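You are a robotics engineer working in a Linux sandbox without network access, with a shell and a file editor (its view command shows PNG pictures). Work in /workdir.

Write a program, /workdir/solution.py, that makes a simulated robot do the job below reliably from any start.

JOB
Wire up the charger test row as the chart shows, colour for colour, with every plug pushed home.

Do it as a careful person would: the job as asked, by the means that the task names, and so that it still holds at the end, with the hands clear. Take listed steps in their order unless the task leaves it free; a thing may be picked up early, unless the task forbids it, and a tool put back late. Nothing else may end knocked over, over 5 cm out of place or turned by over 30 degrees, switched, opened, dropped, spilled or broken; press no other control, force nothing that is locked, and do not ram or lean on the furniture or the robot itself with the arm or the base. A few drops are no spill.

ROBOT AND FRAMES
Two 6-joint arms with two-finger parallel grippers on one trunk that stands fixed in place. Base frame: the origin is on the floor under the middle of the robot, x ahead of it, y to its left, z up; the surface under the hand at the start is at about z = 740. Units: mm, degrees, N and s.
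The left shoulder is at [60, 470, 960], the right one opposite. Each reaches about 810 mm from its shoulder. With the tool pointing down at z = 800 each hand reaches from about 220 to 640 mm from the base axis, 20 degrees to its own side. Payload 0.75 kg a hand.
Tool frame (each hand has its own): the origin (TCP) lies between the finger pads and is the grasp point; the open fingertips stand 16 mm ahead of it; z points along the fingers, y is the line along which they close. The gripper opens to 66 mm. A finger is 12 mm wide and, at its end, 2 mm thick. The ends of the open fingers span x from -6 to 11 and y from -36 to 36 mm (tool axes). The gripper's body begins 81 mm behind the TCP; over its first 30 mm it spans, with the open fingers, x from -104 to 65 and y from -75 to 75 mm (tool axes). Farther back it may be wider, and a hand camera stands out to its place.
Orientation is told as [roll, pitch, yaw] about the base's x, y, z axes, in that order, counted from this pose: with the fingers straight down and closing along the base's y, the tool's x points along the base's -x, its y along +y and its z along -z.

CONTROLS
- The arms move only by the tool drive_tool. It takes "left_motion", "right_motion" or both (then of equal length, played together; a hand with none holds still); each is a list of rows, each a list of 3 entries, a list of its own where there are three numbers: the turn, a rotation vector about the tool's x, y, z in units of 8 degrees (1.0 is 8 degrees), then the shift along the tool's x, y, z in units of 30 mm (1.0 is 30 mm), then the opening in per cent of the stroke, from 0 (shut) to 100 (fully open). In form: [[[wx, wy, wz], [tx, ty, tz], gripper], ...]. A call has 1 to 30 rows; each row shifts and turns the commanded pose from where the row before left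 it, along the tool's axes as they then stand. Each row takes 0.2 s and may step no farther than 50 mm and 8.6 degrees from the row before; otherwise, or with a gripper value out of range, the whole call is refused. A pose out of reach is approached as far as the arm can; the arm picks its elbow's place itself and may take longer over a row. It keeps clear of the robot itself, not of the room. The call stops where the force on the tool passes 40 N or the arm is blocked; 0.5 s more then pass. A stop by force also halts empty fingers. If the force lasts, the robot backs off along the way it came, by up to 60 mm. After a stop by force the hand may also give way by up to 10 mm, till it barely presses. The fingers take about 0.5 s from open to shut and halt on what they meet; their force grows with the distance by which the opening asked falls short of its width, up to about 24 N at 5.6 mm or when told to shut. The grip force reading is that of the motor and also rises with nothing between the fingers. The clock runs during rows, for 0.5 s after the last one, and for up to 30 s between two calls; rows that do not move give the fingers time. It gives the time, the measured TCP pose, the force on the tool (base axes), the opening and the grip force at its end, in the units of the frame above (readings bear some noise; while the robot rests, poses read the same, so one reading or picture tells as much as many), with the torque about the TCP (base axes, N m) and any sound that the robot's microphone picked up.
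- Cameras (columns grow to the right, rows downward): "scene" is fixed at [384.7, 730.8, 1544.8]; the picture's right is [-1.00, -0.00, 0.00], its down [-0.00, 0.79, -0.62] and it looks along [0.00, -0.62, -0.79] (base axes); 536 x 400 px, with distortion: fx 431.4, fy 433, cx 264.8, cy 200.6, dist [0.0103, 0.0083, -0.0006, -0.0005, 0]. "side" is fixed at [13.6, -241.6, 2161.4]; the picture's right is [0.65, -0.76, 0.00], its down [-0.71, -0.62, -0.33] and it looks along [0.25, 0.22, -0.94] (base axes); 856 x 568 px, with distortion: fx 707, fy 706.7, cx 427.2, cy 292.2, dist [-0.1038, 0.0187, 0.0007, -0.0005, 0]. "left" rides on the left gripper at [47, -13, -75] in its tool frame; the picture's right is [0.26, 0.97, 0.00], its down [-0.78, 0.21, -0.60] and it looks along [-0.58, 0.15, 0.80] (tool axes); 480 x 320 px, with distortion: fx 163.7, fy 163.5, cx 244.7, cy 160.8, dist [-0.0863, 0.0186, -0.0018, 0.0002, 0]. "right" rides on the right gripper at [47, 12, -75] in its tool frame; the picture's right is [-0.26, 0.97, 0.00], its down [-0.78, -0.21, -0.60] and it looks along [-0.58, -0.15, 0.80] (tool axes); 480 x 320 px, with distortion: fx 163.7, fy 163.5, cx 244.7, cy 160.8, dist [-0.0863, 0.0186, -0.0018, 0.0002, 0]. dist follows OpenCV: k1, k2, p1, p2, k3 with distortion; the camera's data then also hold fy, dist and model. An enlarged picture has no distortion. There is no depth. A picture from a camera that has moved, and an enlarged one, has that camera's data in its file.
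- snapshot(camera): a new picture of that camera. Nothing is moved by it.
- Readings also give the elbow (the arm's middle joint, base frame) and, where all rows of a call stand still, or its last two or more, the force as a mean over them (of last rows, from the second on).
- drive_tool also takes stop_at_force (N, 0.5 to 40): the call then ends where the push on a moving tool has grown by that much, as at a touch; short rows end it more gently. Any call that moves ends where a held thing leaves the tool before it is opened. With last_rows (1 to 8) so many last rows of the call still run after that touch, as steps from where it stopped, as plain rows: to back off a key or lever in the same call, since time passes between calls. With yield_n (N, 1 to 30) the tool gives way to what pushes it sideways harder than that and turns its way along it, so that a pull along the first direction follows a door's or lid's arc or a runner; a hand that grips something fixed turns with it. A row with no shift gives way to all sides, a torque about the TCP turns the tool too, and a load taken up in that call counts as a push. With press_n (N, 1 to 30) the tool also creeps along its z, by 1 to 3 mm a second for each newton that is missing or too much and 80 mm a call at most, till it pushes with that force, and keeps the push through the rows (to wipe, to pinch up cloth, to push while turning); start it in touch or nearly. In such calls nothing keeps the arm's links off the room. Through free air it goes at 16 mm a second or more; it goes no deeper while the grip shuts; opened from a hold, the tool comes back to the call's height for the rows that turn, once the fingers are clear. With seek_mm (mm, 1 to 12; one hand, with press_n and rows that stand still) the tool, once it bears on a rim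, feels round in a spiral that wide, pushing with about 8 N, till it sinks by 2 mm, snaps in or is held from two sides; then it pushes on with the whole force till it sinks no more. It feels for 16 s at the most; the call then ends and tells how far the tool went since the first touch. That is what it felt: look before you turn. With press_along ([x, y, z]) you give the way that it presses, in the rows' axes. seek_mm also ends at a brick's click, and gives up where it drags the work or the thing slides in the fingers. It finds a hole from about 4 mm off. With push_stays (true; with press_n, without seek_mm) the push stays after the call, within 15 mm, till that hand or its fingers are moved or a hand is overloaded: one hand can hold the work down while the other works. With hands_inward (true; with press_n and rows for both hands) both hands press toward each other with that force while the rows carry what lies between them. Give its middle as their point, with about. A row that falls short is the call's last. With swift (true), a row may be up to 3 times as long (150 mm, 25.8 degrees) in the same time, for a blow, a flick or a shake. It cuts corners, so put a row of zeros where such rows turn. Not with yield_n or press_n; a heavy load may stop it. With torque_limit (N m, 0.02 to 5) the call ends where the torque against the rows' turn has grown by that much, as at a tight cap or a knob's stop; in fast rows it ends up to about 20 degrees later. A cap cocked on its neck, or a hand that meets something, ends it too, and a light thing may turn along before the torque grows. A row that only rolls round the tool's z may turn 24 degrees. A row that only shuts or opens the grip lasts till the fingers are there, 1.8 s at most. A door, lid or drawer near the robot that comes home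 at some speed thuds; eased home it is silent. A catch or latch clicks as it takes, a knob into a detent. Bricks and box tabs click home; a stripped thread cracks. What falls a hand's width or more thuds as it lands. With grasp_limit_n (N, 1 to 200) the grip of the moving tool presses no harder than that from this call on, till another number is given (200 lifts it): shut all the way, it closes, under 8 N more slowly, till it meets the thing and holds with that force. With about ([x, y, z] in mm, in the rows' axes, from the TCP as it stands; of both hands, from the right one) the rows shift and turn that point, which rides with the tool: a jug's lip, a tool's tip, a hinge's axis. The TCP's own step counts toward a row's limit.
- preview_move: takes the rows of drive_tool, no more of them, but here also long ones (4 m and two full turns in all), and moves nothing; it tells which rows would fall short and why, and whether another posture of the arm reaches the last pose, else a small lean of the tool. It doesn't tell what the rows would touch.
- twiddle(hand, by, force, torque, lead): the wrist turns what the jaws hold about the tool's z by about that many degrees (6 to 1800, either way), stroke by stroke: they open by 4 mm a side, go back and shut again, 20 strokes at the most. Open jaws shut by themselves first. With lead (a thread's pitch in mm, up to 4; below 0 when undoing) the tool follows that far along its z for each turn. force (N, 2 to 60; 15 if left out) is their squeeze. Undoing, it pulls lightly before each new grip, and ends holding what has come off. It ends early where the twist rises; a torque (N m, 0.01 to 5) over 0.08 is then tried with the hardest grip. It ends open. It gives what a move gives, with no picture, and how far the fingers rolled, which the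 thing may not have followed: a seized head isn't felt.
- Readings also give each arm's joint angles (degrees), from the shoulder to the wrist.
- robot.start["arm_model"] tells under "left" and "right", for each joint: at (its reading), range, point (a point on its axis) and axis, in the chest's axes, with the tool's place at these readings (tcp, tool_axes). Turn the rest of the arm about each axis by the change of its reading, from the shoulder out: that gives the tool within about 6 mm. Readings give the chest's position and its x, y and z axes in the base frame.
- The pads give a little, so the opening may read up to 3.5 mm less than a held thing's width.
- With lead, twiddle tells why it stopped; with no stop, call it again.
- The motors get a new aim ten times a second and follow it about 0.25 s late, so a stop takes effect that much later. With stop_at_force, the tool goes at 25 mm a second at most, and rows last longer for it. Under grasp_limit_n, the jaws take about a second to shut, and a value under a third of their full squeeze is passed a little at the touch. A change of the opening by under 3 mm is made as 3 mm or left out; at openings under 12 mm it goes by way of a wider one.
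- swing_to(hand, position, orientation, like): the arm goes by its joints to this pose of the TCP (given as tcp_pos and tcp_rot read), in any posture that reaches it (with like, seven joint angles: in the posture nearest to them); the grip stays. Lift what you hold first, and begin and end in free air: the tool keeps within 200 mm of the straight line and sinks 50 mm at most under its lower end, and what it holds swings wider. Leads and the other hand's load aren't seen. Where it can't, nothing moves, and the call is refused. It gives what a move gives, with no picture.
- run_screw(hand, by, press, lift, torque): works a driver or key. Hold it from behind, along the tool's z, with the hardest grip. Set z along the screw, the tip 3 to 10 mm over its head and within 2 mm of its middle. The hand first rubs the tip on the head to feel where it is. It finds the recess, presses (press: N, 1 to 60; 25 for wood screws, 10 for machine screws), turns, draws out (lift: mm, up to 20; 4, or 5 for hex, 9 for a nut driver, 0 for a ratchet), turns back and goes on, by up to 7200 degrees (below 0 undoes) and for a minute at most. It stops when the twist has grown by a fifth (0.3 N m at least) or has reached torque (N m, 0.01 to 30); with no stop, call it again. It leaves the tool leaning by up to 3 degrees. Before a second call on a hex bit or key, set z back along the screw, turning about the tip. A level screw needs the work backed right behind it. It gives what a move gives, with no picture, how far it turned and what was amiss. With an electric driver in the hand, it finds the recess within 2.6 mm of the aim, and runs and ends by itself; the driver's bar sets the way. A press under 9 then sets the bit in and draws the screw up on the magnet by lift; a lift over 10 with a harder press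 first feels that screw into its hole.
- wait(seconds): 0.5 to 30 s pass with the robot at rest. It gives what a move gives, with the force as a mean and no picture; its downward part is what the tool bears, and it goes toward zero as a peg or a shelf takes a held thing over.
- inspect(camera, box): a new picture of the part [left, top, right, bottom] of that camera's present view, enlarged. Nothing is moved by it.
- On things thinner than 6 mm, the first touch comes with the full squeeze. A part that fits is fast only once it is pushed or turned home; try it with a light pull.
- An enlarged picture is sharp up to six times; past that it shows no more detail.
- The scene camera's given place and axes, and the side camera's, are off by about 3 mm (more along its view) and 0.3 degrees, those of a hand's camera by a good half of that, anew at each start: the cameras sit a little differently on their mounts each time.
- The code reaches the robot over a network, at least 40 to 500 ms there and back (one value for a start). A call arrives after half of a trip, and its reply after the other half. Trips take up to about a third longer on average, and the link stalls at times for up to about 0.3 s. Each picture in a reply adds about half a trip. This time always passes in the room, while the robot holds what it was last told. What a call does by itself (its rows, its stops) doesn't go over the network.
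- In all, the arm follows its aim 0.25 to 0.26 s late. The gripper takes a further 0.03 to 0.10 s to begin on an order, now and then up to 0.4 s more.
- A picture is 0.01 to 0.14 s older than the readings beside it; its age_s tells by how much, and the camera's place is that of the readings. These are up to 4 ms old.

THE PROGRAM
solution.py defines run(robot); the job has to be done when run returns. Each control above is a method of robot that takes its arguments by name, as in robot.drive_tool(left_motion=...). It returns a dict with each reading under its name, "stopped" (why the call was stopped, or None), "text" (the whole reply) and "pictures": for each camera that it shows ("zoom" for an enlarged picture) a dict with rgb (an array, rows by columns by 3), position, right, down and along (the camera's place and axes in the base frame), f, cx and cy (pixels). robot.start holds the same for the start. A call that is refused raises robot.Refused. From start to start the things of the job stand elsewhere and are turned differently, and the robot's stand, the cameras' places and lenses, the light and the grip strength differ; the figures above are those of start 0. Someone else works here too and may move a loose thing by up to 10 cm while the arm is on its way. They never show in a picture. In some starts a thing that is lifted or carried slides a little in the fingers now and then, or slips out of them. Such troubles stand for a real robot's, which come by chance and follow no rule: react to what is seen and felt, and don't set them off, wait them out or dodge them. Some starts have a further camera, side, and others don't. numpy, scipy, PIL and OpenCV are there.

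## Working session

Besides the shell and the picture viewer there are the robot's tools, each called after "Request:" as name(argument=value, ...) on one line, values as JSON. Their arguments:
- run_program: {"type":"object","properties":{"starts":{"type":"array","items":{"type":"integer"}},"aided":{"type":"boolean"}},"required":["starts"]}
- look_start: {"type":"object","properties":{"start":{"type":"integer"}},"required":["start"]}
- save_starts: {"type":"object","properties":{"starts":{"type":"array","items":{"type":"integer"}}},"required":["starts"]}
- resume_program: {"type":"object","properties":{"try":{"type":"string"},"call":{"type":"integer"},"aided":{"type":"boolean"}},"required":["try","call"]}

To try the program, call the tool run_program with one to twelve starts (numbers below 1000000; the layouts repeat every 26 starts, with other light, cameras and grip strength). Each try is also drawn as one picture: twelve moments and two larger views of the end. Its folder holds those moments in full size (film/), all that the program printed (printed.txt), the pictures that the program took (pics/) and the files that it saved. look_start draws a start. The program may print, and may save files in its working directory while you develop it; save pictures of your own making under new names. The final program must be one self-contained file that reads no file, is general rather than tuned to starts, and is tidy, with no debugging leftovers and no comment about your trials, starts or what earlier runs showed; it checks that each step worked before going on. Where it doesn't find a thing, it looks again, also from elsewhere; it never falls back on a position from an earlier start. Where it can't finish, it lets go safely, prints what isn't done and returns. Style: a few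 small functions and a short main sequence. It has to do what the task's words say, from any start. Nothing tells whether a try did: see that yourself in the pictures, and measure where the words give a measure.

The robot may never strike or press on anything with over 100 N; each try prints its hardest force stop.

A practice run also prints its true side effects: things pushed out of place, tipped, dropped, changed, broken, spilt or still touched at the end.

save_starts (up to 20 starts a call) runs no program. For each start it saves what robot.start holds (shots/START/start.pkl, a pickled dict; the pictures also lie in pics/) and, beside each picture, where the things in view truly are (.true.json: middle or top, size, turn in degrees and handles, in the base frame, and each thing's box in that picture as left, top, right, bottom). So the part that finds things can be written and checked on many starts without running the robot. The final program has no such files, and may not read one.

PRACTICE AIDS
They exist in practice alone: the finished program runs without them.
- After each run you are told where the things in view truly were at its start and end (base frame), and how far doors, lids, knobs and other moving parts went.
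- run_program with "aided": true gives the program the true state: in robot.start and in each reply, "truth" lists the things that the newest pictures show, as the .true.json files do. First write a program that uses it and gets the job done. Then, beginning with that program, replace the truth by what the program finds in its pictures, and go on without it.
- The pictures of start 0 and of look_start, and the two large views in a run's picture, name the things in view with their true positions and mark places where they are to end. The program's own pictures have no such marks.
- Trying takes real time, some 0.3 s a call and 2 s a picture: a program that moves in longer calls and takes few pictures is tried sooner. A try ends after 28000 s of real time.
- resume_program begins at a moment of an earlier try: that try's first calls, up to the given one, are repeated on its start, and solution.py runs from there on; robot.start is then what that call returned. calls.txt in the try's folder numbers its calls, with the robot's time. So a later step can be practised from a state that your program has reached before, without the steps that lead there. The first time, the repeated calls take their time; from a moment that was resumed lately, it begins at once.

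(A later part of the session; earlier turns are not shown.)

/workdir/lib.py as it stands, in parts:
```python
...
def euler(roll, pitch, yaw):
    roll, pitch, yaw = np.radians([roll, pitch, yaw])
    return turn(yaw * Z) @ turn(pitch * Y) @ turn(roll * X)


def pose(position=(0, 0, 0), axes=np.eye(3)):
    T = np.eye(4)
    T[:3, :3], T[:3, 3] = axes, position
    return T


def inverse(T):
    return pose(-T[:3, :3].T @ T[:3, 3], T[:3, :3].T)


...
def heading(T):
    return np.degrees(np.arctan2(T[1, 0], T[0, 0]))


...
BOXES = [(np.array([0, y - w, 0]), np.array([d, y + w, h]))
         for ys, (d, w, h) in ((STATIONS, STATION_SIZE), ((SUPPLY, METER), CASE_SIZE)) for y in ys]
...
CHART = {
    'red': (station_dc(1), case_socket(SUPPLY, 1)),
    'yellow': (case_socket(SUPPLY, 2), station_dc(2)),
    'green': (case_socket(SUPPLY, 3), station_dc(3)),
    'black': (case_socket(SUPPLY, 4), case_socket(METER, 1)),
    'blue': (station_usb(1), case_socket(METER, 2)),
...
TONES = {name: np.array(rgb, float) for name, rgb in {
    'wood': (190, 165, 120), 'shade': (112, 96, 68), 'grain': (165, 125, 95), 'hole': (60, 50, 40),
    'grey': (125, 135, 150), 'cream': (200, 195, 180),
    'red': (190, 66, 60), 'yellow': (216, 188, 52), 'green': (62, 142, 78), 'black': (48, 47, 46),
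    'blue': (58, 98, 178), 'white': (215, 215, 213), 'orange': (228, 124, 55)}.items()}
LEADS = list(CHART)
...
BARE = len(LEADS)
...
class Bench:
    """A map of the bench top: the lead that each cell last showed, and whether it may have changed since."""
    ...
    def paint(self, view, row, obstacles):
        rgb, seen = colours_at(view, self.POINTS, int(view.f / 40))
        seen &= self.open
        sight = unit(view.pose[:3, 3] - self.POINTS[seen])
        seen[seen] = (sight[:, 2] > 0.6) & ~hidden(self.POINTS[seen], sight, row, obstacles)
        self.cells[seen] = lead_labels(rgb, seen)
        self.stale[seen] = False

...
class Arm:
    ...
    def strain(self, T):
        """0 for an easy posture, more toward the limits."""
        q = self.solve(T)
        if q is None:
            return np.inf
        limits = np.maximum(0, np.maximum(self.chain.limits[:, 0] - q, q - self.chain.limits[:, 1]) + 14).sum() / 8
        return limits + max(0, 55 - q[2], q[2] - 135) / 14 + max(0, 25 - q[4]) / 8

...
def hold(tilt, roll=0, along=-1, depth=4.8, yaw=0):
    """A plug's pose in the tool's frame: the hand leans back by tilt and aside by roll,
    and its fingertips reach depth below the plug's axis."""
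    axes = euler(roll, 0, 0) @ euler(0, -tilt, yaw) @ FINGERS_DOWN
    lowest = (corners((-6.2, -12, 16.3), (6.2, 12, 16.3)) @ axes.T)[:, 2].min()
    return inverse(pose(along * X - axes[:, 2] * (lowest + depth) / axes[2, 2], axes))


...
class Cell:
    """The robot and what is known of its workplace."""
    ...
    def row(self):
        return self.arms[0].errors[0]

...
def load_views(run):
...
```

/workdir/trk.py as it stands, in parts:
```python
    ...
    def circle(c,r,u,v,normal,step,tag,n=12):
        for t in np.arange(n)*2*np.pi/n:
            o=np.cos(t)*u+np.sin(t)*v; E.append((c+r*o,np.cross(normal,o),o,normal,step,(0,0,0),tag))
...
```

```bash
cd /workdir && cat src/model.py src/arm.py
```

```text
# ---------------------------------------------------------------- the things of the job
# Everything is placed in the row's frame: the origin is on the bench under the middle
# of the front faces, x runs into the boxes, y to the left and z up.

PITCH = 159.5
STATIONS = (2 * PITCH, 0.0, -2 * PITCH)
SUPPLY, METER = PITCH, -PITCH
STATION_SIZE = (70.6, 53.2, 80.1)       # depth, half width, height
CASE_SIZE = (86.0, 90.3, 78.1)
BOXES = [(np.array([0, y - w, 0]), np.array([d, y + w, h]))
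         for ys, (d, w, h) in ((STATIONS, STATION_SIZE), ((SUPPLY, METER), CASE_SIZE)) for y in ys]
BENCH_HEIGHT = 740.0
STAND = (np.array([-400.0, -900, 800]), np.array([181.0, 900, 832]))      # the robot's own slab, base frame


def station_dc(number):
    return 0.0, STATIONS[number - 1] + 27, 29.9


def station_usb(number):
    return 0.0, STATIONS[number - 1] - 27, 68.0


def case_socket(middle, place):
    return 0.0, middle + 100 - 40 * place, 33.9


CHART = {
    'red': (station_dc(1), case_socket(SUPPLY, 1)),
    'yellow': (case_socket(SUPPLY, 2), station_dc(2)),
    'green': (case_socket(SUPPLY, 3), station_dc(3)),
    'black': (case_socket(SUPPLY, 4), case_socket(METER, 1)),
    'blue': (station_usb(1), case_socket(METER, 2)),
    'white': (station_usb(2), case_socket(METER, 3)),
    'orange': (case_socket(METER, 4), station_usb(3)),
}
USB = ('blue', 'white', 'orange')

# A plug's frame: the origin in the middle of its body, x toward the tip.
BODY = 13.0                             # half length of the body
TIP, NECK = 23.0, -21.5                 # where it ends, and where it can be held behind the body
CORD = 2.2                              # a cord's radius


def half_size(colour):
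    return np.array([BODY, 9.0 if colour in USB else 6.0, 6.0])


def period(colour):
    """The roll after which a plug looks the same."""
    return 180 if colour in USB else 90


def lead_length(colour):
    return distance(*CHART[colour]) + 195


def seated(socket, roll=0.0):
    """The pose of a plug that is home."""
    return pose(socket - BODY * X, euler(roll, 0, 0))


TONES = {name: np.array(rgb, float) for name, rgb in {
    'wood': (190, 165, 120), 'shade': (112, 96, 68), 'grain': (165, 125, 95), 'hole': (60, 50, 40),
    'grey': (125, 135, 150), 'cream': (200, 195, 180),
    'red': (190, 66, 60), 'yellow': (216, 188, 52), 'green': (62, 142, 78), 'black': (48, 47, 46),
    'blue': (58, 98, 178), 'white': (215, 215, 213), 'orange': (228, 124, 55)}.items()}
LEADS = list(CHART)

# The hand in tool axes, as convex parts. A finger's y counts outward from its pad.
FINGER = [np.array([(s * x, y, z) for s in (1, -1) for x, y, z in part], float) for part in (
    [(6.2, 0.8, 16.3), (6.2, 2.8, 16.3), (6, 2.5, -48), (12.5, 22, -14), (12, 20, -48)],
    [(12.5, 10, -20), (12.5, 20, -14), (12.5, 29, -15), (12.5, 36, -21), (12.5, 37, -32), (12.5, 5, -48)],
    [(12, 5, -40), (12, 36, -34), (14, 6, -68), (14, 40, -68)])]
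HOUSING = [corners(low, high) for low, high in (
    ((-28, -75, -111), (28, 75, -81)), ((-104, -30, -130), (65, 30, -81)), ((20, -30, -90), (60, 30, -68)))]


def fingers(opening):
    return [(part + opening / 2 * Y) * [1, s, 1] for part in FINGER for s in (1, -1)]


@lru_cache
def hand_points(opening):
    return np.array([a + t * (b - a) for part in fingers(opening) + HOUSING
                     for a, b in combinations(part, 2) for t in np.linspace(0, 1, 5)])


def row_edges():
    """Points on the row's sharp edges. Each has a tangent, a direction across it, the normal
    of its face, the step in log colour across it, a side that must be unseen, and a weight."""
    edges, none = [], np.zeros(3)

    def step(a, b):
        return np.log(TONES[b] / TONES[a])

    def line(a, b, across, normal, change, gap, unseen=none, weight=1.0):
        a, b = np.array(a, float), np.array(b, float)
        count = max(2, int(np.linalg.norm(b - a) / gap))
        for t in (np.arange(count) + 0.5) / count:
            edges.append((a + t * (b - a), unit(b - a), across, normal, change, unseen, weight))

    def ring(middle, radius, change, count):
        for angle in np.arange(count) * 2 * np.pi / count:
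            out = np.cos(angle) * Y + np.sin(angle) * Z
            edges.append((middle + radius * out, np.cross(X, out), out, -X, change, none, 1.0))

    def slot(middle, change):
        for s in (1, -1):
            line(middle + 2.9 * s * Z - 6 * Y, middle + 2.9 * s * Z + 6 * Y, s * Z, -X, change, 2.5)
            line(middle + 6.7 * s * Y - 2 * Z, middle + 6.7 * s * Y + 2 * Z, s * Y, -X, change, 1.3)

    depth, half, top = STATION_SIZE
    for number, y in enumerate(STATIONS, 1):
        for z, below, above in ((19.5, 'wood', 'black'), (42.8, 'black', 'grain'), (57.7, 'grain', 'white')):
            line([0, y - half + 3, z], [0, y + half - 3, z], Z, -X, step(below, above), 6)
            for s in (1, -1):
                line([3, y + s * half, z], [depth - 3, y + s * half, z], Z, s * Y, step(below, above), 8)
        ring(station_dc(number), 7.15, step('white', 'black'), 16)
        ring(station_dc(number), 4.95, step('black', 'white'), 12)
        slot(station_usb(number), step('hole', 'white'))
        rim = step('white', 'wood')
        for s in (1, -1):
            side = y + s * (half - 0.3)
            line([0.6, side, 22], [0.6, side, 41], s * Y, -X, step('black', 'wood'), 4, s * Y, 0.3)
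            line([4, side, top - 0.5], [depth - 4, side, top - 0.5], s * Y, Z, rim, 8, s * Y, 0.3)
        line([depth - 0.5, y - half + 4, top - 0.5], [depth - 0.5, y + half - 4, top - 0.5], X, Z, rim, 8, X, 0.3)
    depth, half, top = CASE_SIZE
    for y, tone in ((SUPPLY, 'grey'), (METER, 'cream')):
        for place in (1, 2, 3, 4):
            if y == SUPPLY or place == 1:
                ring(case_socket(y, place), 3.3, step('hole', tone), 16)
            else:
                slot(case_socket(y, place), step('hole', tone))
        hue = step('wood', tone) - step('wood', tone).mean()
        line([0, y - half + 5, 2.3], [0, y + half - 5, 2.3], Z, -X, hue, 6, weight=0.4)
        for s in (1, -1):
            side = y + s * (half - 0.5)
            line([1, side, 7], [1, side, top - 5], s * Y, -X, -hue, 8, s * Y, 0.2)
    return [np.array(column, float) for column in zip(*edges)]


ROW_EDGES = row_edges()


def row_outline(eye, around=(0, 0, 0), radius=np.inf):
    points, tangents, across, normals, steps, unseen, weights = ROW_EDGES
    sight = unit(eye - points)
    seen = ((sight * normals).sum(1) > 0.15) & ((sight * unseen).sum(1) <= 0)
    seen &= np.linalg.norm(points - around, axis=1) < radius
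    for low, high in BOXES:
        seen &= ~crosses(points + 2 * normals, sight, low, high)
    return points[seen], tangents[seen], across[seen], weights[seen], steps[seen]


def plug_outline(eye, colour, rounding=2.0):
    """Points on the silhouette of a plug's rounded body and strain relief."""
    half = half_size(colour)
    core, axes, found = half - rounding, np.eye(3), []
    for k in range(3):
        i, j = (k + 1) % 3, (k + 2) % 3
        for a, b in product((1, -1), repeat=2):
            middle = a * core[i] * axes[i] + b * core[j] * axes[j]
            out = unit(np.cross(axes[k], eye - middle))
            out *= np.sign(a * out[i] + b * out[j])
            if min(a * out[i], b * out[j]) >= 0:
                found += [(middle + t * axes[k] + rounding * out, axes[k], out)
                          for t in np.linspace(-core[k], core[k], 10 if k == 0 else 8)]
    body = len(found)
    for s, x in product((1, -1), np.linspace(-22, -14.5, 5)):
        out = s * unit(np.cross(X, eye))
        found.append((x * X + (3.9 + 0.1 * (x + BODY)) * out, unit(X + 0.1 * out), out))
    points, tangents, across = (np.array(column) for column in zip(*found))
    sight = unit(eye - points)
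    relief = np.arange(len(points)) >= body
    behind = crosses(points - 60 * sight, sight, -half - 0.5, half + 0.5)
    under = crosses(points - 60 * sight, sight, np.array([-30, -3.6, -3.6]), np.array([-BODY - 1, 3.6, 3.6]))
    keep = np.where(relief, ~behind, ~under)
    return points[keep], tangents[keep], across[keep], np.where(relief, 0.5, 1.0)[keep], None


# ---------------------------------------------------------------- the robot

class Calibration:
    """A Kalman filter over the row's place and, for each arm, its joint offsets and camera mount."""

    def __init__(self, row):
        arm = np.r_[0.6, 0.6, 0.8, 2.0, 1.5, 2.0, [1.7] * 3, np.radians([0.2] * 3)]
        self.x = np.r_[row[:3, 3], heading(row), np.zeros(24)]
        self.P = np.diag(np.r_[9, 9, 2, 0.8, arm, arm] ** 2)

    @staticmethod
    def split(x, side):
        own = x[4:16] if side == 'left' else x[16:]
        return pose(x[:3], euler(0, 0, x[3])), own[:6], own[6:]

    def camera(self, arm, view, x):
        row, offsets, mount = self.split(x, arm.side)
        error = arm.chain.forward(arm.joints + offsets) @ inverse(arm.chain.forward(arm.joints))
        return inverse(row) @ moved(error @ view.told, mount)

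    def update(self, arm, view, span=0.0):
        """Fit the row in a view of this arm's camera, and learn from the fit if it is sound."""
        guess = view.pose
        A = np.transpose([between(guess, self.camera(arm, view, self.x + 0.001 * e)) / 0.001 for e in np.eye(28)])
        S = A @ self.P @ A.T + spread(0.5, 0.15)
        reach = max(3.0, view.f / 60)
        fit = fit_edges(view, row_outline, guess, S, np.r_[reach, np.geomspace(reach, 2, 5)], 0.6,
                        start=swing_search(view, guess, span) if span else None)
        step = between(guess, fit.pose)
        weight = np.linalg.inv(S)
        if fit.found < 20 or fit.share < 0.4 or step @ weight @ step > 30:
            return None
        gain = self.P @ A.T @ weight
        self.x = self.x + gain @ step
        self.P = self.P - gain @ (S - fit.covariance) @ gain.T + 1e-4 * np.diag(np.diag(self.P))
        view.pose = fit.pose
        return fit

    def centre(self, arm, point):
        """Learn that a point given in the camera's axes lies midway between the fingers."""
        def aside(x):
            return apply(moved(arm.mount, self.split(x, arm.side)[2]), point)[1]

        A = np.array([(aside(self.x + 0.001 * e) - aside(self.x)) / 0.001 for e in np.eye(28)])
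        gain = self.P @ A / (A @ self.P @ A + 0.4)
        self.x, self.P = self.x - gain * aside(self.x), self.P - np.outer(gain, A @ self.P)


class Setback(Exception):
    """A step that did not work. The hand lets go and the step is planned anew."""


class Arm:
    """One arm with its camera. Poses are true ones in the row's frame unless they are called read."""
    PLAY = np.array([0.15, 0.85, 0.5, 0.25, 0.25, 0.2])       # half the friction dead band of each joint
    STIFFNESS = np.array([3.4, 3.8, 5.0, 2.0, 2.0, 2.0])      # N m a degree
    SAFE = 112.0                                              # a height of the TCP that clears everything

    def __init__(self, robot, side, calibration):
        self.robot, self.side, self.calibration = robot, side, calibration
        self.chain = Chain(robot.start, side)
        self.sounds = ''
        self.note(robot.start)
        self.aim, self.grip = self.read, 66.0
        self.lens = robot.start['pictures'][side]
        view = View(self.lens)
        self.gains = view.gains
        self.mount = inverse(self.chain.forward(self.chain.start)) @ view.told

    def note(self, reply):
        self.reply = reply
        self.read = pose(reply[self.side + '_tcp_pos'], euler(*reply[self.side + '_tcp_rot']) @ FINGERS_DOWN)
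        self.joints = np.array(reply[self.side + '_joint angles'])[Chain.JOINTS]
        self.opening = reply[self.side + '_opening']
        self.force = np.array(reply[self.side + '_ft_force'])
        self.listen(reply)

    def listen(self, reply):
        self.sounds += reply.get('heard') or ''
        if reply.get('heard'): log('  HEARD', reply['heard'], self.side, reply.get('time'))  #D

    @property
    def errors(self):
        return self.calibration.split(self.calibration.x, self.side)

    @property
    def tool(self):
        row, offsets, _ = self.errors
        error = self.chain.forward(self.joints + offsets) @ inverse(self.chain.forward(self.joints))
        return inverse(row) @ error @ self.read

    @property
    def camera(self):
        """The camera's pose in the tool's frame."""
        return moved(self.mount, self.errors[2])

    def solve(self, T):
        """The joint readings for a pose, or None where it is beyond the arm or near a singularity."""
        row, offsets, _ = self.errors
        q = self.chain.solve(row @ T)
        return q - offsets if q is not None and self.chain.allows(q - offsets) else None

    def strain(self, T):
        """0 for an easy posture, more toward the limits."""
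        q = self.solve(T)
        if q is None:
            return np.inf
        limits = np.maximum(0, np.maximum(self.chain.limits[:, 0] - q, q - self.chain.limits[:, 1]) + 14).sum() / 8
        return limits + max(0, 55 - q[2], q[2] - 135) / 14 + max(0, 25 - q[4]) / 8

    def winds(self, A, B):
        """Whether the hand would go the long way round between two poses, winding up a cord that it holds."""
        start, end = self.solve(A), self.solve(B)
        return start is not None and end is not None and abs(self.chain.swing(start, end)) > 0.95 * np.pi

    def drive(self, reads, pace=45.0, **options):
        """Play read poses in rows of at most pace mm. Raises a Setback if something stops the hand."""
        rows, aims = [], [self.aim]
        for T in reads:
            start, whole = aims[-1], between(aims[-1], T)
            count = int(max(np.linalg.norm(whole[:3]) / pace, np.degrees(np.linalg.norm(whole[3:])) / 8.4)) + 1
            aims += [moved(start, whole * (i + 1) / count) for i in range(count)]
        for a, b in zip(aims, aims[1:]):
            step = between(a, b)
            rows.append([(np.degrees(step[3:]) / 8).tolist(), (step[:3] / 30).tolist(), self.grip / 0.66])
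        for i in range(0, len(rows), 30):
            self.note(self.robot.drive_tool(**{self.side + '_motion': rows[i:i + 30]}, **options))
            if self.reply['stopped']:
                self.aim = self.read
                log('STOP', self.side, self.reply['stopped'], self.tool[:3, 3])  #D
                raise Setback(self.reply['stopped'])
            if 'reach' in self.reply['text']: log('SHORT', [l[l.index('reach') - 80:][:200] for l in self.reply['text'].split('\n') if 'reach' in l])  #D
        self.aim = aims[-1]
        rec_drive(self)  #D
        if np.linalg.norm(self.force) > 36.5:
            self.ease()

    def ease(self):
        """Back off a little from the force limit, at which the robot drops its aim without a word."""
        self.drive([moved(self.aim, 0.12 * between(self.aim, self.read))])
        log('  EASED', self.force)  #D
        if np.linalg.norm(self.force) < 17:
            self.aim = self.read

    def relax(self):
        self.drive([self.read], pace=10)

    def move(self, *postures, pace=40.0):
        """Go through joint angles on straight lines, as far as the arm's reach allows that."""
        qs = [self.chain.solve(self.aim)]
        for q in postures:
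            qs += self.chain.line(qs[-1], q, pace)
        self.drive([self.chain.forward(q) for q in qs[1:] + qs[-1:]])
        read = self.chain.solve(self.read)
        self.aim = self.chain.forward(read + np.clip(qs[-1] - read, -1.3 * self.PLAY, 1.3 * self.PLAY))
        if distance(self.read[:3, 3], self.chain.forward(qs[-1])[:3, 3]) > 30:
            raise Setback('the hand is held back')

    def shifted(self, q, shift):
        """The posture that shifts the tool from another: without a turn where the arm can do that."""
        shift = self.errors[0][:3, :3] @ shift
        straight = self.chain.solve(pose(shift) @ self.chain.forward(q))
        sound = straight is not None and self.chain.allows(straight) and abs(straight - q).max() < 45
        return straight if sound else self.chain.shifted(q, shift)

    def shift(self, *shifts, pace=15.0):
        """Go through shifts that all count from where the tool is."""
        self.move(*(self.shifted(self.chain.solve(self.read), shift) for shift in shifts), pace=pace)

    def posture(self, T):
        q = self.solve(T)
        if q is None:
            raise Setback('out of reach')
        return q

    def above(self, q):
        return self.shifted(q, max(0, self.SAFE + BENCH_HEIGHT - self.chain.forward(q)[2, 3]) * Z)

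    def travel(self, q, pace=40.0):
        """Go to a posture, over the top unless it is close by."""
        goal = self.chain.forward(q)
        if distance(self.read[:2, 3], goal[:2, 3]) < 25 and np.linalg.norm(between(self.read, goal)[3:]) < 0.5:
            self.move(q, pace=pace / 2)
        else:
            self.move(self.above(self.chain.solve(self.read)), self.above(q), q, pace=pace)

    def set_grip(self, opening, force=200):
        self.grip = float(opening)
        self.drive([self.aim] * 4, grasp_limit_n=force)

    def look(self, point=None, zoom=1.0, balance=False):
        """A picture, enlarged around a point of the row's frame, with the fingers masked."""
        size = np.array(self.lens['rgb'].shape[1::-1])
        middle = size / 2
        if point is not None:
            local = apply(inverse(self.tool @ self.camera), point)
            ray = local[:2] / max(local[2], 1)
            k1, k2 = self.lens['dist'][:2]
            r2 = min(ray @ ray, 4)
            middle = self.lens['f'] * ray * (1 + k1 * r2 + k2 * r2 ** 2) + [self.lens['cx'], self.lens['cy']]
        half = size / zoom / 2
        middle = np.clip(middle, half, size - half)
        box = [int(round(v)) for v in np.r_[middle - half, middle + half]]
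        reply = self.robot.inspect(camera=self.side, box=box)
        self.listen(reply)
        view = View(reply['pictures']['zoom'], self.gains, balance)
        self.gains = view.gains
        view.pose = self.calibration.camera(self, view, self.calibration.x)
        for part in fingers(self.opening):
            view.hide(apply(inverse(self.camera), part), view.f / 160)
        return view


class Glide:
    """Fine moves of a point of the tool. The wrist rests, while each of the three big joints
    is aimed past its friction, whose share is learnt from step to step."""

    def __init__(self, arm, point, goal, offset):
        """Start with the point at an offset from where the goal pose has it."""
        self.arm, self.point = arm, point
        self.lead, self.way = np.zeros(3), np.zeros(3)
        self.target, self.joints = apply(goal, point), arm.posture(goal)
        arm.travel(arm.chain.shifted(self.joints, arm.errors[0][:3, :3] @ offset, point), pace=30)

    @property
    def error(self):
        return apply(self.arm.tool, self.point) - self.target

    @property
    def slopes(self):
        return self.arm.errors[0][:3, :3].T @ self.arm.chain.slopes(self.arm.joints, self.point)

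    @property
    def push(self):
        """How far the aim leads the point beyond what friction needs, in mm."""
        return self.slopes[:, :3] @ self.lead

    def reading(self):
        return (self.arm.chain.solve(self.arm.read)[:3] + self.arm.joints[:3]) / 2

    def aim_at(self, goal, pace, bend=0.0):
        aim = np.r_[goal + self.lead + self.way * Arm.PLAY[:3], self.joints[3:]] + bend
        self.arm.drive([self.arm.chain.forward(aim)], pace)

    def step(self, shift, gain=0.4):
        wanted = np.linalg.solve(self.slopes[:, :3], shift)
        self.way = np.where(abs(wanted) > 0.03, np.sign(wanted), self.way)
        goal = self.reading() + wanted
        self.aim_at(goal, max(1.5, np.linalg.norm(shift) / 2))
        self.lead = np.clip(self.lead + gain * (goal - self.reading()), -4, 4)

    def press(self, force, resting=None):
        """Bend every joint so far that the point, which must bear on something, pushes with a force in N.
        A resting joint leaves part of its load to its friction, which keeps the force reading low."""
        self.way = np.sign(np.linalg.solve(self.slopes[:, :3], force)) * np.where(np.arange(3) == resting, -0.4, 1)
        self.aim_at(self.reading(), 10, np.degrees(force @ self.slopes) / 1000 / Arm.STIFFNESS)
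        log('    p', force, self.error, self.arm.force, self.arm.opening)  #D
```

```bash
cd /workdir && cat mp.py && cat t7.py | head -40 && ls runs | tail -20 && ls shots/0 shots/0/pics
```

```text
"""mp.py run first last [cols]: the map before each job"""
from lib import *
import re
run,a,b=sys.argv[1],int(sys.argv[2]),int(sys.argv[3]); cols=int(sys.argv[4]) if len(sys.argv)>4 else 3
jobs=[re.match(r'JOB (\w+) \(0.0, ([-\d.]+).*?\) (\[.*?\]|False).* try (\d+) t (\d+).* call (\d+)',l) for l in open(run+'/o.txt') if l.startswith('JOB')]
Vs=load_views(run); bench=Bench(Vs[0].rec['row']); ims=[]; k=0
for i,m in enumerate(jobs[:b+1]):
    n=int(m[6]); bench.stale[:]=True
    while k<len(Vs) and Vs[k].rec['n']<=n:
        if Vs[k].rec['tag'][0] in('survey',): bench.paint(Vs[k],Vs[k].rec['row'],BOXES)
        k+=1
    if i<a: continue
    pal=np.array([TONES[c][::-1] for c in LEADS]+[TONES['wood'][::-1]*0.75],np.uint8); im=pal[bench.cells].copy(); im[bench.stale&(bench.cells==BARE)]=(75,105,120); im[~bench.open]=(40,60,70)
    px=lambda x,y:(int((606-y)/1.5),int((120-x)/1.5))
    for c in LEADS:
        for s in CHART[c]: cv2.circle(im,px(6,s[1]),4,tuple(map(int,TONES[c][::-1])),-1)
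    if m[3]!='False': cv2.circle(im,px(*map(float,m[3][1:-1].split()[:2])),16,(255,0,255),1)
    im=im[68:270,50:760].copy(); cv2.putText(im,f'{i} {m[1]} {float(m[2]):.0f} t{m[5]}'+' A'*('ASIDE' in m[0]),(3,195),0,0.55,(255,255,255),1); ims.append(cv2.copyMakeBorder(im,1,1,1,1,0))
while len(ims)%cols: ims.append(ims[0]*0)
cv2.imwrite('m.png',np.vstack([np.hstack(ims[i:i+cols]) for i in range(0,len(ims),cols)]))
from lib import *
class R: pass
for s in (1,4):
    r=R(); r.start=pickle.load(open(f'shots/{s}/start.pkl','rb'))
    Vs=load_views(f'runs/025_start{s}'); cell=Cell(r,Vs[0].rec['row'])
    for V in Vs:
        if V.rec['tag'][0]!='survey': break
        cell.note(V)
    im=mapimage(cell.bench); b=cell.bench; px=lambda q:tuple(int(v) for v in ((b.CORNER[:2]-q[:2])[::-1]/b.CELL))
    t=time.time(); j=next_job(cell); print(j[:2],j.aside,time.time()-t)
    for c in LEADS:
        for j in loose_ends(cell,c):
            t=time.time(); w=plan(cell,j); t1=time.time()-t
            w2,piece=tugging_way(cell,c,apply(j.plug,-55*X)); sh=tug_shift(cell,j,w2,piece,j.plug[:3,3]); e=trailed(piece[:3,3],piece[None,:3,3]+sh,j.plug[:3,3])[0]
            print(c,j.socket[1],w.kind,'cl %.0f cov %.0f'%(100*b.clutter(c,j.plug),100*b.cover(c,j.plug)),b.neighbours(c,j.plug),sh,'%.1f %.1f'%(t1,time.time()-t-t1))
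            if b.neighbours(c,j.plug):
                col=tuple(map(float,TONES[c][::-1])); cv2.arrowedLine(im,px(piece[:3,3]),px(piece[:3,3]+sh),(255,255,0),1,tipLength=.1); cv2.circle(im,px(e),5,col,2); cv2.line(im,px(e),px(piece[:3,3]+sh),col,1)
    cv2.imwrite(f'cc/t{s}.png',im)
026_start1
026_start2
026_start4
026_start5
026_start6
026_start7
027_start10
027_start11
027_start12
027_start13
027_start14
027_start15
027_start16
027_start17
027_start18
027_start4
027_start8
027_start9
028_start11
029_start11
shots/0:
pics
start.pkl

shots/0/pics:
000_left.json
000_left.png
000_left.true.json
000_right.json
000_right.png
000_right.true.json
000_scene.json
000_scene.png
000_scene.true.json
000_side.json
000_side.png
000_side.true.json
```

```bash
cd /workdir && cat > ini.py <<'E'
"""ini.py run...: the first map of each run"""
from lib import *
ims=[]
for run in sys.argv[1:]:
    Vs=load_views(run); bench=Bench(Vs[0].rec['row'])
    for V in Vs:
        if V.rec['tag'][0]!='survey': break
        bench.paint(V,V.rec['row'],BOXES)
    pal=np.array([TONES[c][::-1] for c in LEADS]+[TONES['wood'][::-1]*0.75],np.uint8); im=pal[bench.cells].copy(); im[bench.stale&(bench.cells==BARE)]=(75,105,120); im[~bench.open]=(40,60,70)
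    px=lambda x,y:(int((606-y)/1.5),int((120-x)/1.5))
    for c in LEADS:
        for s in CHART[c]: cv2.circle(im,px(6,s[1]),4,tuple(map(int,TONES[c][::-1])),-1)
    im=im[68:282,30:780].copy(); cv2.putText(im,run[5:]+' %.0f %.0f %.0f'%(*Vs[0].rec['row'][:2,3],heading(Vs[0].rec['row'])),(3,208),0,0.5,(255,255,255),1); ims.append(cv2.copyMakeBorder(im,1,1,1,1,0))
while len(ims)%2: ims.append(ims[0]*0)
cv2.imwrite('m.png',np.vstack([np.hstack(ims[i:i+2]) for i in range(0,len(ims),2)]))
E
python3 ini.py runs/027_start{4,8,9,10,11,12,13,14,15,16,17,18}
```

```text
(no output)
```

View /workdir/m.png

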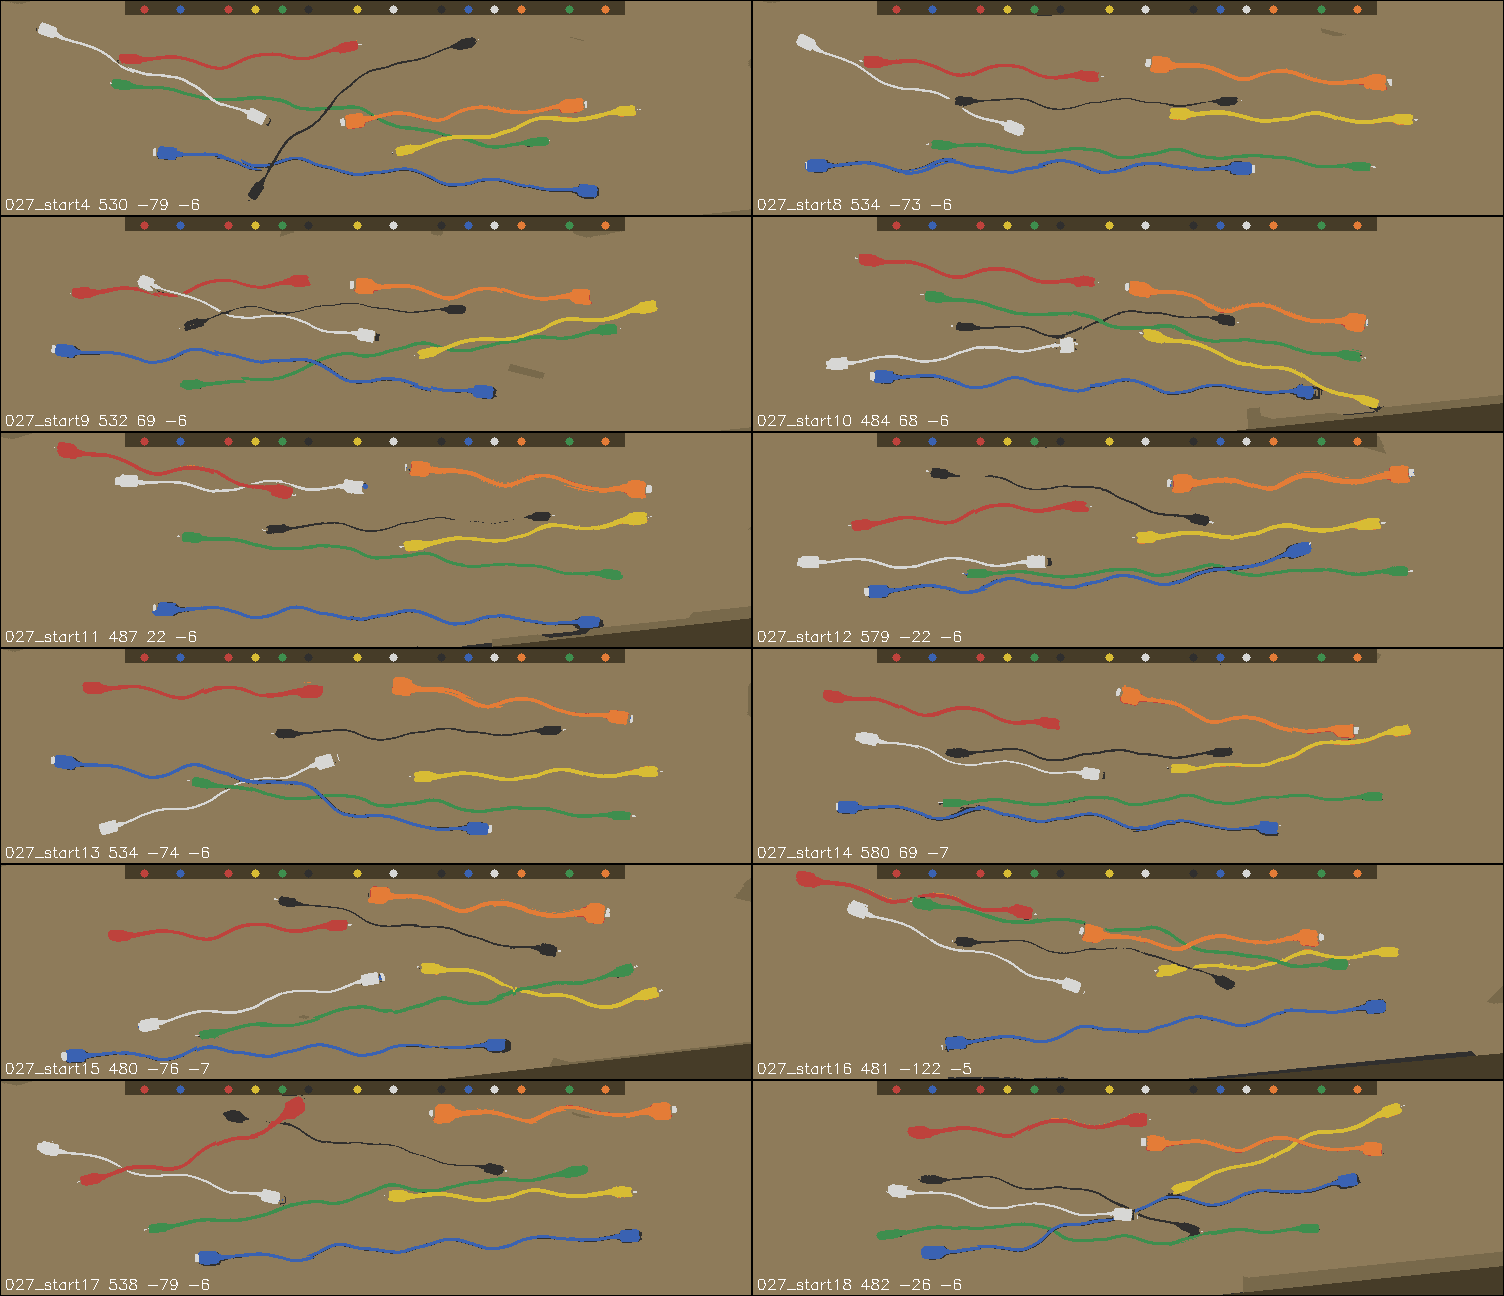

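```bash
cd /workdir && cat src/geo.py | sed -n 60,186p; cat dbg.py | head -80; cat rs.sh build.sh
```

```text
def lying(x, y, yaw, z=6.0):
    return pose([x, y, z], euler(0, 0, yaw))


def rolled(T, degrees):
    return T @ pose(axes=euler(degrees, 0, 0))


def heading(T):
    return np.degrees(np.arctan2(T[1, 0], T[0, 0]))


def roll_of(T):
    return np.degrees(np.arctan2(T[2, 1], T[2, 2]))


def distance(a, b):
    return np.linalg.norm(np.subtract(a, b))


def wrapped(degrees, period=360):
    return (degrees + period / 2) % period - period / 2


def spread(shift, degrees):
    """Covariance of a step from its standard deviations."""
    return np.diag(np.r_[shift * np.ones(3), np.radians(degrees) * np.ones(3)] ** 2)


def corners(low, high):
    return np.array(list(product(*zip(low, high))), float)


def crosses(origins, directions, low, high):
    """Which rays pass through a box."""
    t = np.stack([low - origins, high - origins]) / np.where(abs(directions) < 1e-9, 1e-9, directions)
    enter, leave = t.min(0).max(-1), t.max(0).min(-1)
    return (enter < leave) & (leave > 0)


def gap_to(points, low, high):
    """How far the nearest of the points is outside a box."""
    return np.maximum(low - points, points - high).max(1).min(initial=np.inf)


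class Chain:
    """Kinematics of one arm, with angles in degrees."""
    JOINTS = [0, 1, 3, 4, 5, 6]

    def __init__(self, start, side):
        model = start['arm_model'][side]
        chest = np.array(start['chest position'], float)
        self.limits = np.array(model['range'])[self.JOINTS]
        self.points = np.array(model['point'])[self.JOINTS] + chest
        self.axes = unit(np.array(model['axis'])[self.JOINTS])
        self.tool = pose(model['tcp'] + chest, Rotation.from_matrix(np.transpose(model['tool_axes'])).as_matrix())
        self.start = np.array(model['at'])[self.JOINTS]
        links = self.links(-self.start)
        self.points = np.array([apply(L, p) for L, p in zip(links, self.points)])
        self.axes = np.round([L[:3, :3] @ a for L, a in zip(links, self.axes)])
        self.tool = links[-1] @ self.tool
        self.signs = self.axes.sum(1)

    def links(self, q):
        T, out = np.eye(4), []
        for axis, point, angle in zip(self.axes, self.points, np.radians(q)):
            R = turn(axis * angle)
            T = T @ pose(point - R @ point, R)
            out.append(T)
        return out

    def forward(self, q):
        return self.links(q)[-1] @ self.tool

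    def slopes(self, q, point):
        """How a point of the tool moves with each joint, in mm a degree."""
        places = np.array([apply(self.forward(q + 0.01 * e), point) for e in np.eye(7, 6, -1)])
        return (places[1:] - places[0]).T / 0.01

    def shifted(self, q, shift, point=(0, 0, 0)):
        """Joint angles that shift a point of the tool while the wrist rests."""
        goal, q = apply(self.forward(q), point) + shift, q.copy()
        for _ in range(4):
            q[:3] += np.clip(np.linalg.solve(self.slopes(q, point)[:, :3], goal - apply(self.forward(q), point)), -12, 12)
            q[2] = max(q[2], 18)
        return q

    def solve(self, T):
        """Elbow-up joint angles for a tool pose, or None if the arm is too short."""
        shoulder, elbow, wrist = self.points[[1, 2, 4]]
        hand = T @ inverse(self.tool)
        d = apply(hand, wrist) - shoulder
        upper, fore = elbow - shoulder, wrist - elbow
        a, b, c = (np.linalg.norm(v) for v in (upper, fore, d))
        if not abs(a - b) + 1 < c < a + b:
            return None
        lean = np.arctan2(np.hypot(d[0], d[1]), d[2]) - np.arccos((a * a + c * c - b * b) / (2 * a * c))
        bend = np.pi - np.arccos((a * a + b * b - c * c) / (2 * a * b))
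        q1, q2 = np.arctan2(d[1], d[0]), lean - np.arctan2(upper[0], upper[2])
        q3 = lean + bend - np.arctan2(fore[0], fore[2]) - q2
        W = (turn(q1 * Z) @ turn((q2 + q3) * Y)).T @ hand[:3, :3]
        return np.degrees([q1, q2, q3, np.arctan2(W[1, 2], W[0, 2]), np.arccos(np.clip(W[2, 2], -1, 1)),
                           np.arctan2(W[2, 1], -W[2, 0])]) * self.signs

    def allows(self, q):
        inside = np.all(q > self.limits[:, 0] + 1.5) and np.all(q < self.limits[:, 1] - 1.5)
        return inside and 22 < q[2] < 153 and q[4] > 10 and abs(q[3]) < 130

    def swing(self, start, end):
        """How far the joints turn the tool about the vertical between two postures, in radians."""
        poses = (self.forward(q) for q in np.linspace(start, end, 4))
        return np.diff(np.unwrap([np.arctan2(T[1, 1], T[0, 1]) for T in poses])).sum()

    def line(self, start, end, pace):
        """Joint angles along a straight line that turns the tool about the vertical the way the joints can."""
        A, B, swing = self.forward(start), self.forward(end), self.swing(start, end)
        rest = between(A, pose(axes=turn(-swing * Z)) @ B)[3:]
        angle = np.degrees(np.hypot(swing, np.linalg.norm(rest)))
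        count = int(max(distance(A[:3, 3], B[:3, 3]) / pace, angle / 7)) + 1
        qs = [start]
        for t in np.arange(1, count + 1) / count:
            axes = turn(t * swing * Z) @ A[:3, :3] @ turn(t * rest)
            q = end if t == 1 else self.solve(pose(A[:3, 3] + t * (B[:3, 3] - A[:3, 3]), axes))
            if q is not None and self.allows(q):
                qs += list(np.linspace(qs[-1], q, int(abs(q - qs[-1]).max() / 14) + 2)[1:])
        return qs[1:]


import pickle, time, sys
np.set_printoptions(precision=2, suppress=True, linewidth=200)
LOG=open('o.txt','w'); NPIC=[0]; T0=time.time()
def log(*a): print(*a,file=LOG,flush=True)
def rpyof(T): return Rotation.from_matrix(T[:3,:3]).as_euler('xyz',degrees=True).round(1)
def pp(T): return f'{T[:3,3].round(1)} {rpyof(T)}'
def brief(a): return [l for l in a.reply['text'].split('\n') if not l.startswith(('left','right','chest','time'))]
def overlay(view,items,k=1):
    im=np.clip(view.rgb[:,:,::-1],0,255).astype(np.uint8).copy()
    im=cv2.resize(im,None,fx=k,fy=k,interpolation=cv2.INTER_CUBIC)
    cs,_=cv2.findContours(cv2.resize((view.clear>0).astype(np.uint8),None,fx=k,fy=k,interpolation=0),cv2.RETR_LIST,cv2.CHAIN_APPROX_NONE); cv2.drawContours(im,cs,-1,(255,255,0),1)
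    for eye,outline,col in items:
        local,uv,*_=lay_out(view,eye,outline)
        for u,z in zip(uv,local[:,2]):
            if z>20 and abs(u).max()<3000: cv2.circle(im,tuple(np.round((u+.5)*k-.5).astype(int)),1,col,-1)
    return im
def show(view,name,row=False,plug=None):
    it=[(view.pose,row_outline,(0,255,0))] if row else []
    if plug: it.append((inverse(plug[1]),partial(plug_outline,colour=plug[0]),(255,0,255)))
    NPIC[0]+=1; cv2.imwrite(f'd{NPIC[0]:03d}_{name}.jpg',overlay(view,it)); log(f'    [d{NPIC[0]:03d}]')
def mapimage(b):
    pal=np.array([TONES[c][::-1] for c in LEADS]+[TONES['wood'][::-1]*0.7],np.uint8); im=pal[b.cells.astype(int)].copy(); im[b.stale&(b.cells==BARE)]=(70,95,105); im[~b.open]=(40,60,70)
    for c in LEADS:
        for p in b.plugs(c):
            u=[tuple(int(v) for v in ((b.CORNER-q)[1::-1]/b.CELL)) for q in (p[:3,3],apply(p,35*X))]; cv2.arrowedLine(im,*u,(255,0,255),1,tipLength=0.3)
    return im
def showmap(cell):
    NPIC[0]+=1; cv2.imwrite(f'd{NPIC[0]:03d}_map.png',mapimage(cell.bench)); log(f'    [d{NPIC[0]:03d}] map',{c:len(cell.bench.plugs(c)) for c in LEADS})
def final_pictures(robot,cell):
    showmap(cell)
    for c in ('side','scene'):
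        p=robot.start['pictures'].get(c)
        if p is None: continue
        V=View(p); u=V.pixels(apply(inverse(V.told)@cell.row,corners((-200,-400,0),(20,400,70)))); s=np.array(p['rgb'].shape[1::-1])
        box=np.r_[np.clip(u.min(0),0,s),np.clip(u.max(0),0,s)]
        cv2.imwrite(f'end_{c}.jpg',robot.inspect(camera=c,box=[int(x) for x in box])['pictures']['zoom']['rgb'][:,:,::-1])


REC={'views':[], 'drives':[], 'n':0}
def record(robot):
    for name in ('drive_tool','inspect','snapshot','wait','preview_move','swing_to'):
        def wrap(f):
            def g(*a,**k):
                REC['n']+=1
                return f(*a,**k)
            return g
        try: setattr(robot,name,wrap(getattr(robot,name)))
        except Exception as e: log('norec',name,e)
def rec_view(arm,view,tag):
    REC['views'].append(dict(n=REC['n'],side=arm.side,pose=view.pose,gains=view.gains,opening=arm.opening,camera=arm.camera,row=arm.errors[0],tag=tag,tool=arm.tool))
def rec_drive(arm):
    r=arm.reply; s=arm.side
    REC['drives'].append((s,arm.chain.solve(arm.aim),arm.joints,r[s+'_ft_force'],r[s+'_moment'],r['time'],arm.opening))
def rec_save():
    pickle.dump(REC,open('rec.pkl','wb'))
#!/bin/bash
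# rs.sh run colour [experiment file]: build the resume harness for a run's row
r=$(grep '^cal' $1/o.txt | tail -1 | python3 -c "
import sys,re
a=re.findall(r'\[([^\]]*)\]',sys.stdin.read())[-2].split(); print(a[0]+','+a[1])")
sed "s/ROWX,ROWY/$r/; s/COL/'$2'/g" ${3:-x1.py} > xx.py; ./build.sh res.py xx.py; head -1 xx.py
#!/bin/bash
# dev build (with logging) by default; "./build.sh final" strips the lines marked #D
cd /workdir; S="src/geo.py src/model.py src/vision.py src/arm.py src/job.py"
if [ "$1" = final ]; then cat $S | grep -v '#D$' > solution.py; else cat $S dbg.py "$@" > solution.py; fi
cat $S dbg.py libx.py | sed "s/LOG=open('o.txt','w')/LOG=sys.stdout/" > lib.py
python3 -m py_compile solution.py
```

```bash
cd /workdir && cat > k1.py <<'E'
from lib import *
class R: pass
for s in (11,14):
    r=R(); r.start=pickle.load(open(f'shots/{s}/start.pkl','rb'))
    Vs=load_views(f'runs/027_start{s}'); cell=Cell(r,Vs[0].rec['row']); a=cell.arms[0]
    print(s,cell.row[:3,3],a.chain.limits.tolist())
    for z,pitch in ((340,0),(340,30),(340,60),(400,30),(600,60)):
        print('z',z,'pitch',pitch)
        for h in (-135,-90,-45,0,45,90,135):
            out=''
            for x in (-220,-140,-60):
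                for y in range(500,-301,-80):
                    c=a.strain(pose([x,y,z],euler(0,-pitch,h))@inverse(hold(25)))
                    out+='.' if c==np.inf else str(min(9,int(c)))
                out+=' | '
            print('%5d'%h,out)
E
python3 k1.py
```

```text
11 [486.74  22.36 739.04] [[-175.0, 175.0], [-104.0, 70.0], [2.0, 178.0], [-175.0, 175.0], [-105.0, 126.0], [-175.0, 175.0]]
z 340 pitch 0
 -135 00000001... | 1000001.... | ..112...... | 
  -90 000000002.. | 00000001... | 0000001.... | 
  -45 000000001.. | 00000000... | 0000000.... | 
    0 00000000... | 0000000.... | 0000001.... | 
   45 0000000.... | 000000..... | 000001..... | 
   90 000001..... | 00000...... | 0000....... | 
  135 0001....... | 0001....... | 11......... | 
z 340 pitch 30
 -135 ..100000... | ...1000.... | ........... | 
  -90 0000000000. | 000000000.. | 000000001.. | 
  -45 0000000000. | 0000000001. | 000000000.. | 
    0 000000001.. | 00000000... | 00000000... | 
   45 0000001.... | 0000002.... | 000000..... | 
   90 0001....... | 0001....... | 0001....... | 
  135 1.......... | ........... | ........... | 
z 340 pitch 60
 -135 ....00000.. | ....1001... | .....3..... | 
  -90 .1000000000 | .000000000. | .000000001. | 
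  -45 00......000 | 0000.....01 | 00000....1. | 
    0 ...100000.. | 1..000000.. | ...000001.. | 
   45 .100001.... | 0000000.... | 000000..... | 
   90 00......... | 001........ | 000........ | 
  135 ........... | ........... | ........... | 
z 400 pitch 30
 -135 ....0001... | ....11..... | ........... | 
  -90 .000000001. | .00000000.. | .0000000... | 
  -45 0000000001. | 000000000.. | 000000001.. | 
    0 00000000... | 00000000... | 00000001... | 
   45 000000..... | 000000..... | 000001..... | 
   90 001........ | 000........ | 001........ | 
  135 ........... | ........... | ........... | 
z 600 pitch 60
 -135 ....11..... | ........... | ........... | 
  -90 ..1000000.. | .1000000... | ..10001.... | 
  -45 000000000.. | 000000000.. | 00000000... | 
    0 0000000.... | 0000000.... | 0000000.... | 
   45 00000...... | 00000...... | 00002...... | 
   90 0.......... | 00......... | 0.......... | 
  135 ........... | ........... | ........... | 
14 [580.39  68.72 738.38] [[-175.0, 175.0], [-104.0, 70.0], [2.0, 178.0], [-175.0, 175.0], [-105.0, 126.0], [-175.0, 175.0]]
z 340 pitch 0
 -135 .000000.... | ...12...... | ........... | 
  -90 00000000... | 1000000.... | ..211...... | 
  -45 000000001.. | 00000000... | 0000001.... | 
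    0 00000000... | 0000000.... | 000000..... | 
   45 0000000.... | 000000..... | 00000...... | 
   90 000001..... | 00001...... | 112........ | 
  135 0000....... | 21......... | ........... | 
z 340 pitch 30
 -135 ....1001... | ........... | ........... | 
  -90 1000000000. | .00000000.. | ..000002... | 
  -45 0000000000. | 0000000000. | 000000000.. | 
    0 000000000.. | 000000001.. | 00000000... | 
   45 0000000.... | 0000001.... | 000000..... | 
   90 00001...... | 0000....... | 000........ | 
  135 1.......... | ........... | ........... | 
z 340 pitch 60
 -135 .....100... | ........... | ........... | 
  -90 .1000000000 | .100000000. | .20000000.. | 
  -45 00000....00 | 00000.....1 | 000000..... | 
    0 01.1000001. | 0...00000.. | 0...00000.. | 
   45 00000002... | 0000000.... | 0000002.... | 
   90 0001....... | 0001....... | 0002....... | 
  135 ........... | ........... | ........... | 
z 400 pitch 30
 -135 .....11.... | ........... | ........... | 
  -90 .100000001. | .20000002.. | ...1112.... | 
  -45 0000000000. | 000000000.. | 000000001.. | 
    0 000000001.. | 00000000... | 00000001... | 
   45 0000000.... | 000000..... | 00000...... | 
   90 0001....... | 0002....... | 11......... | 
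  135 ........... | ........... | ........... | 
z 600 pitch 60
 -135 ........... | ........... | ........... | 
  -90 ..1000001.. | ...1001.... | ........... | 
  -45 0000000002. | 000000000.. | .0000000... | 
    0 00000000... | 00000002... | 0000000.... | 
   45 000001..... | 00000...... | 0000....... | 
   90 001........ | 01......... | ........... | 
  135 ........... | ........... | ........... | 
```

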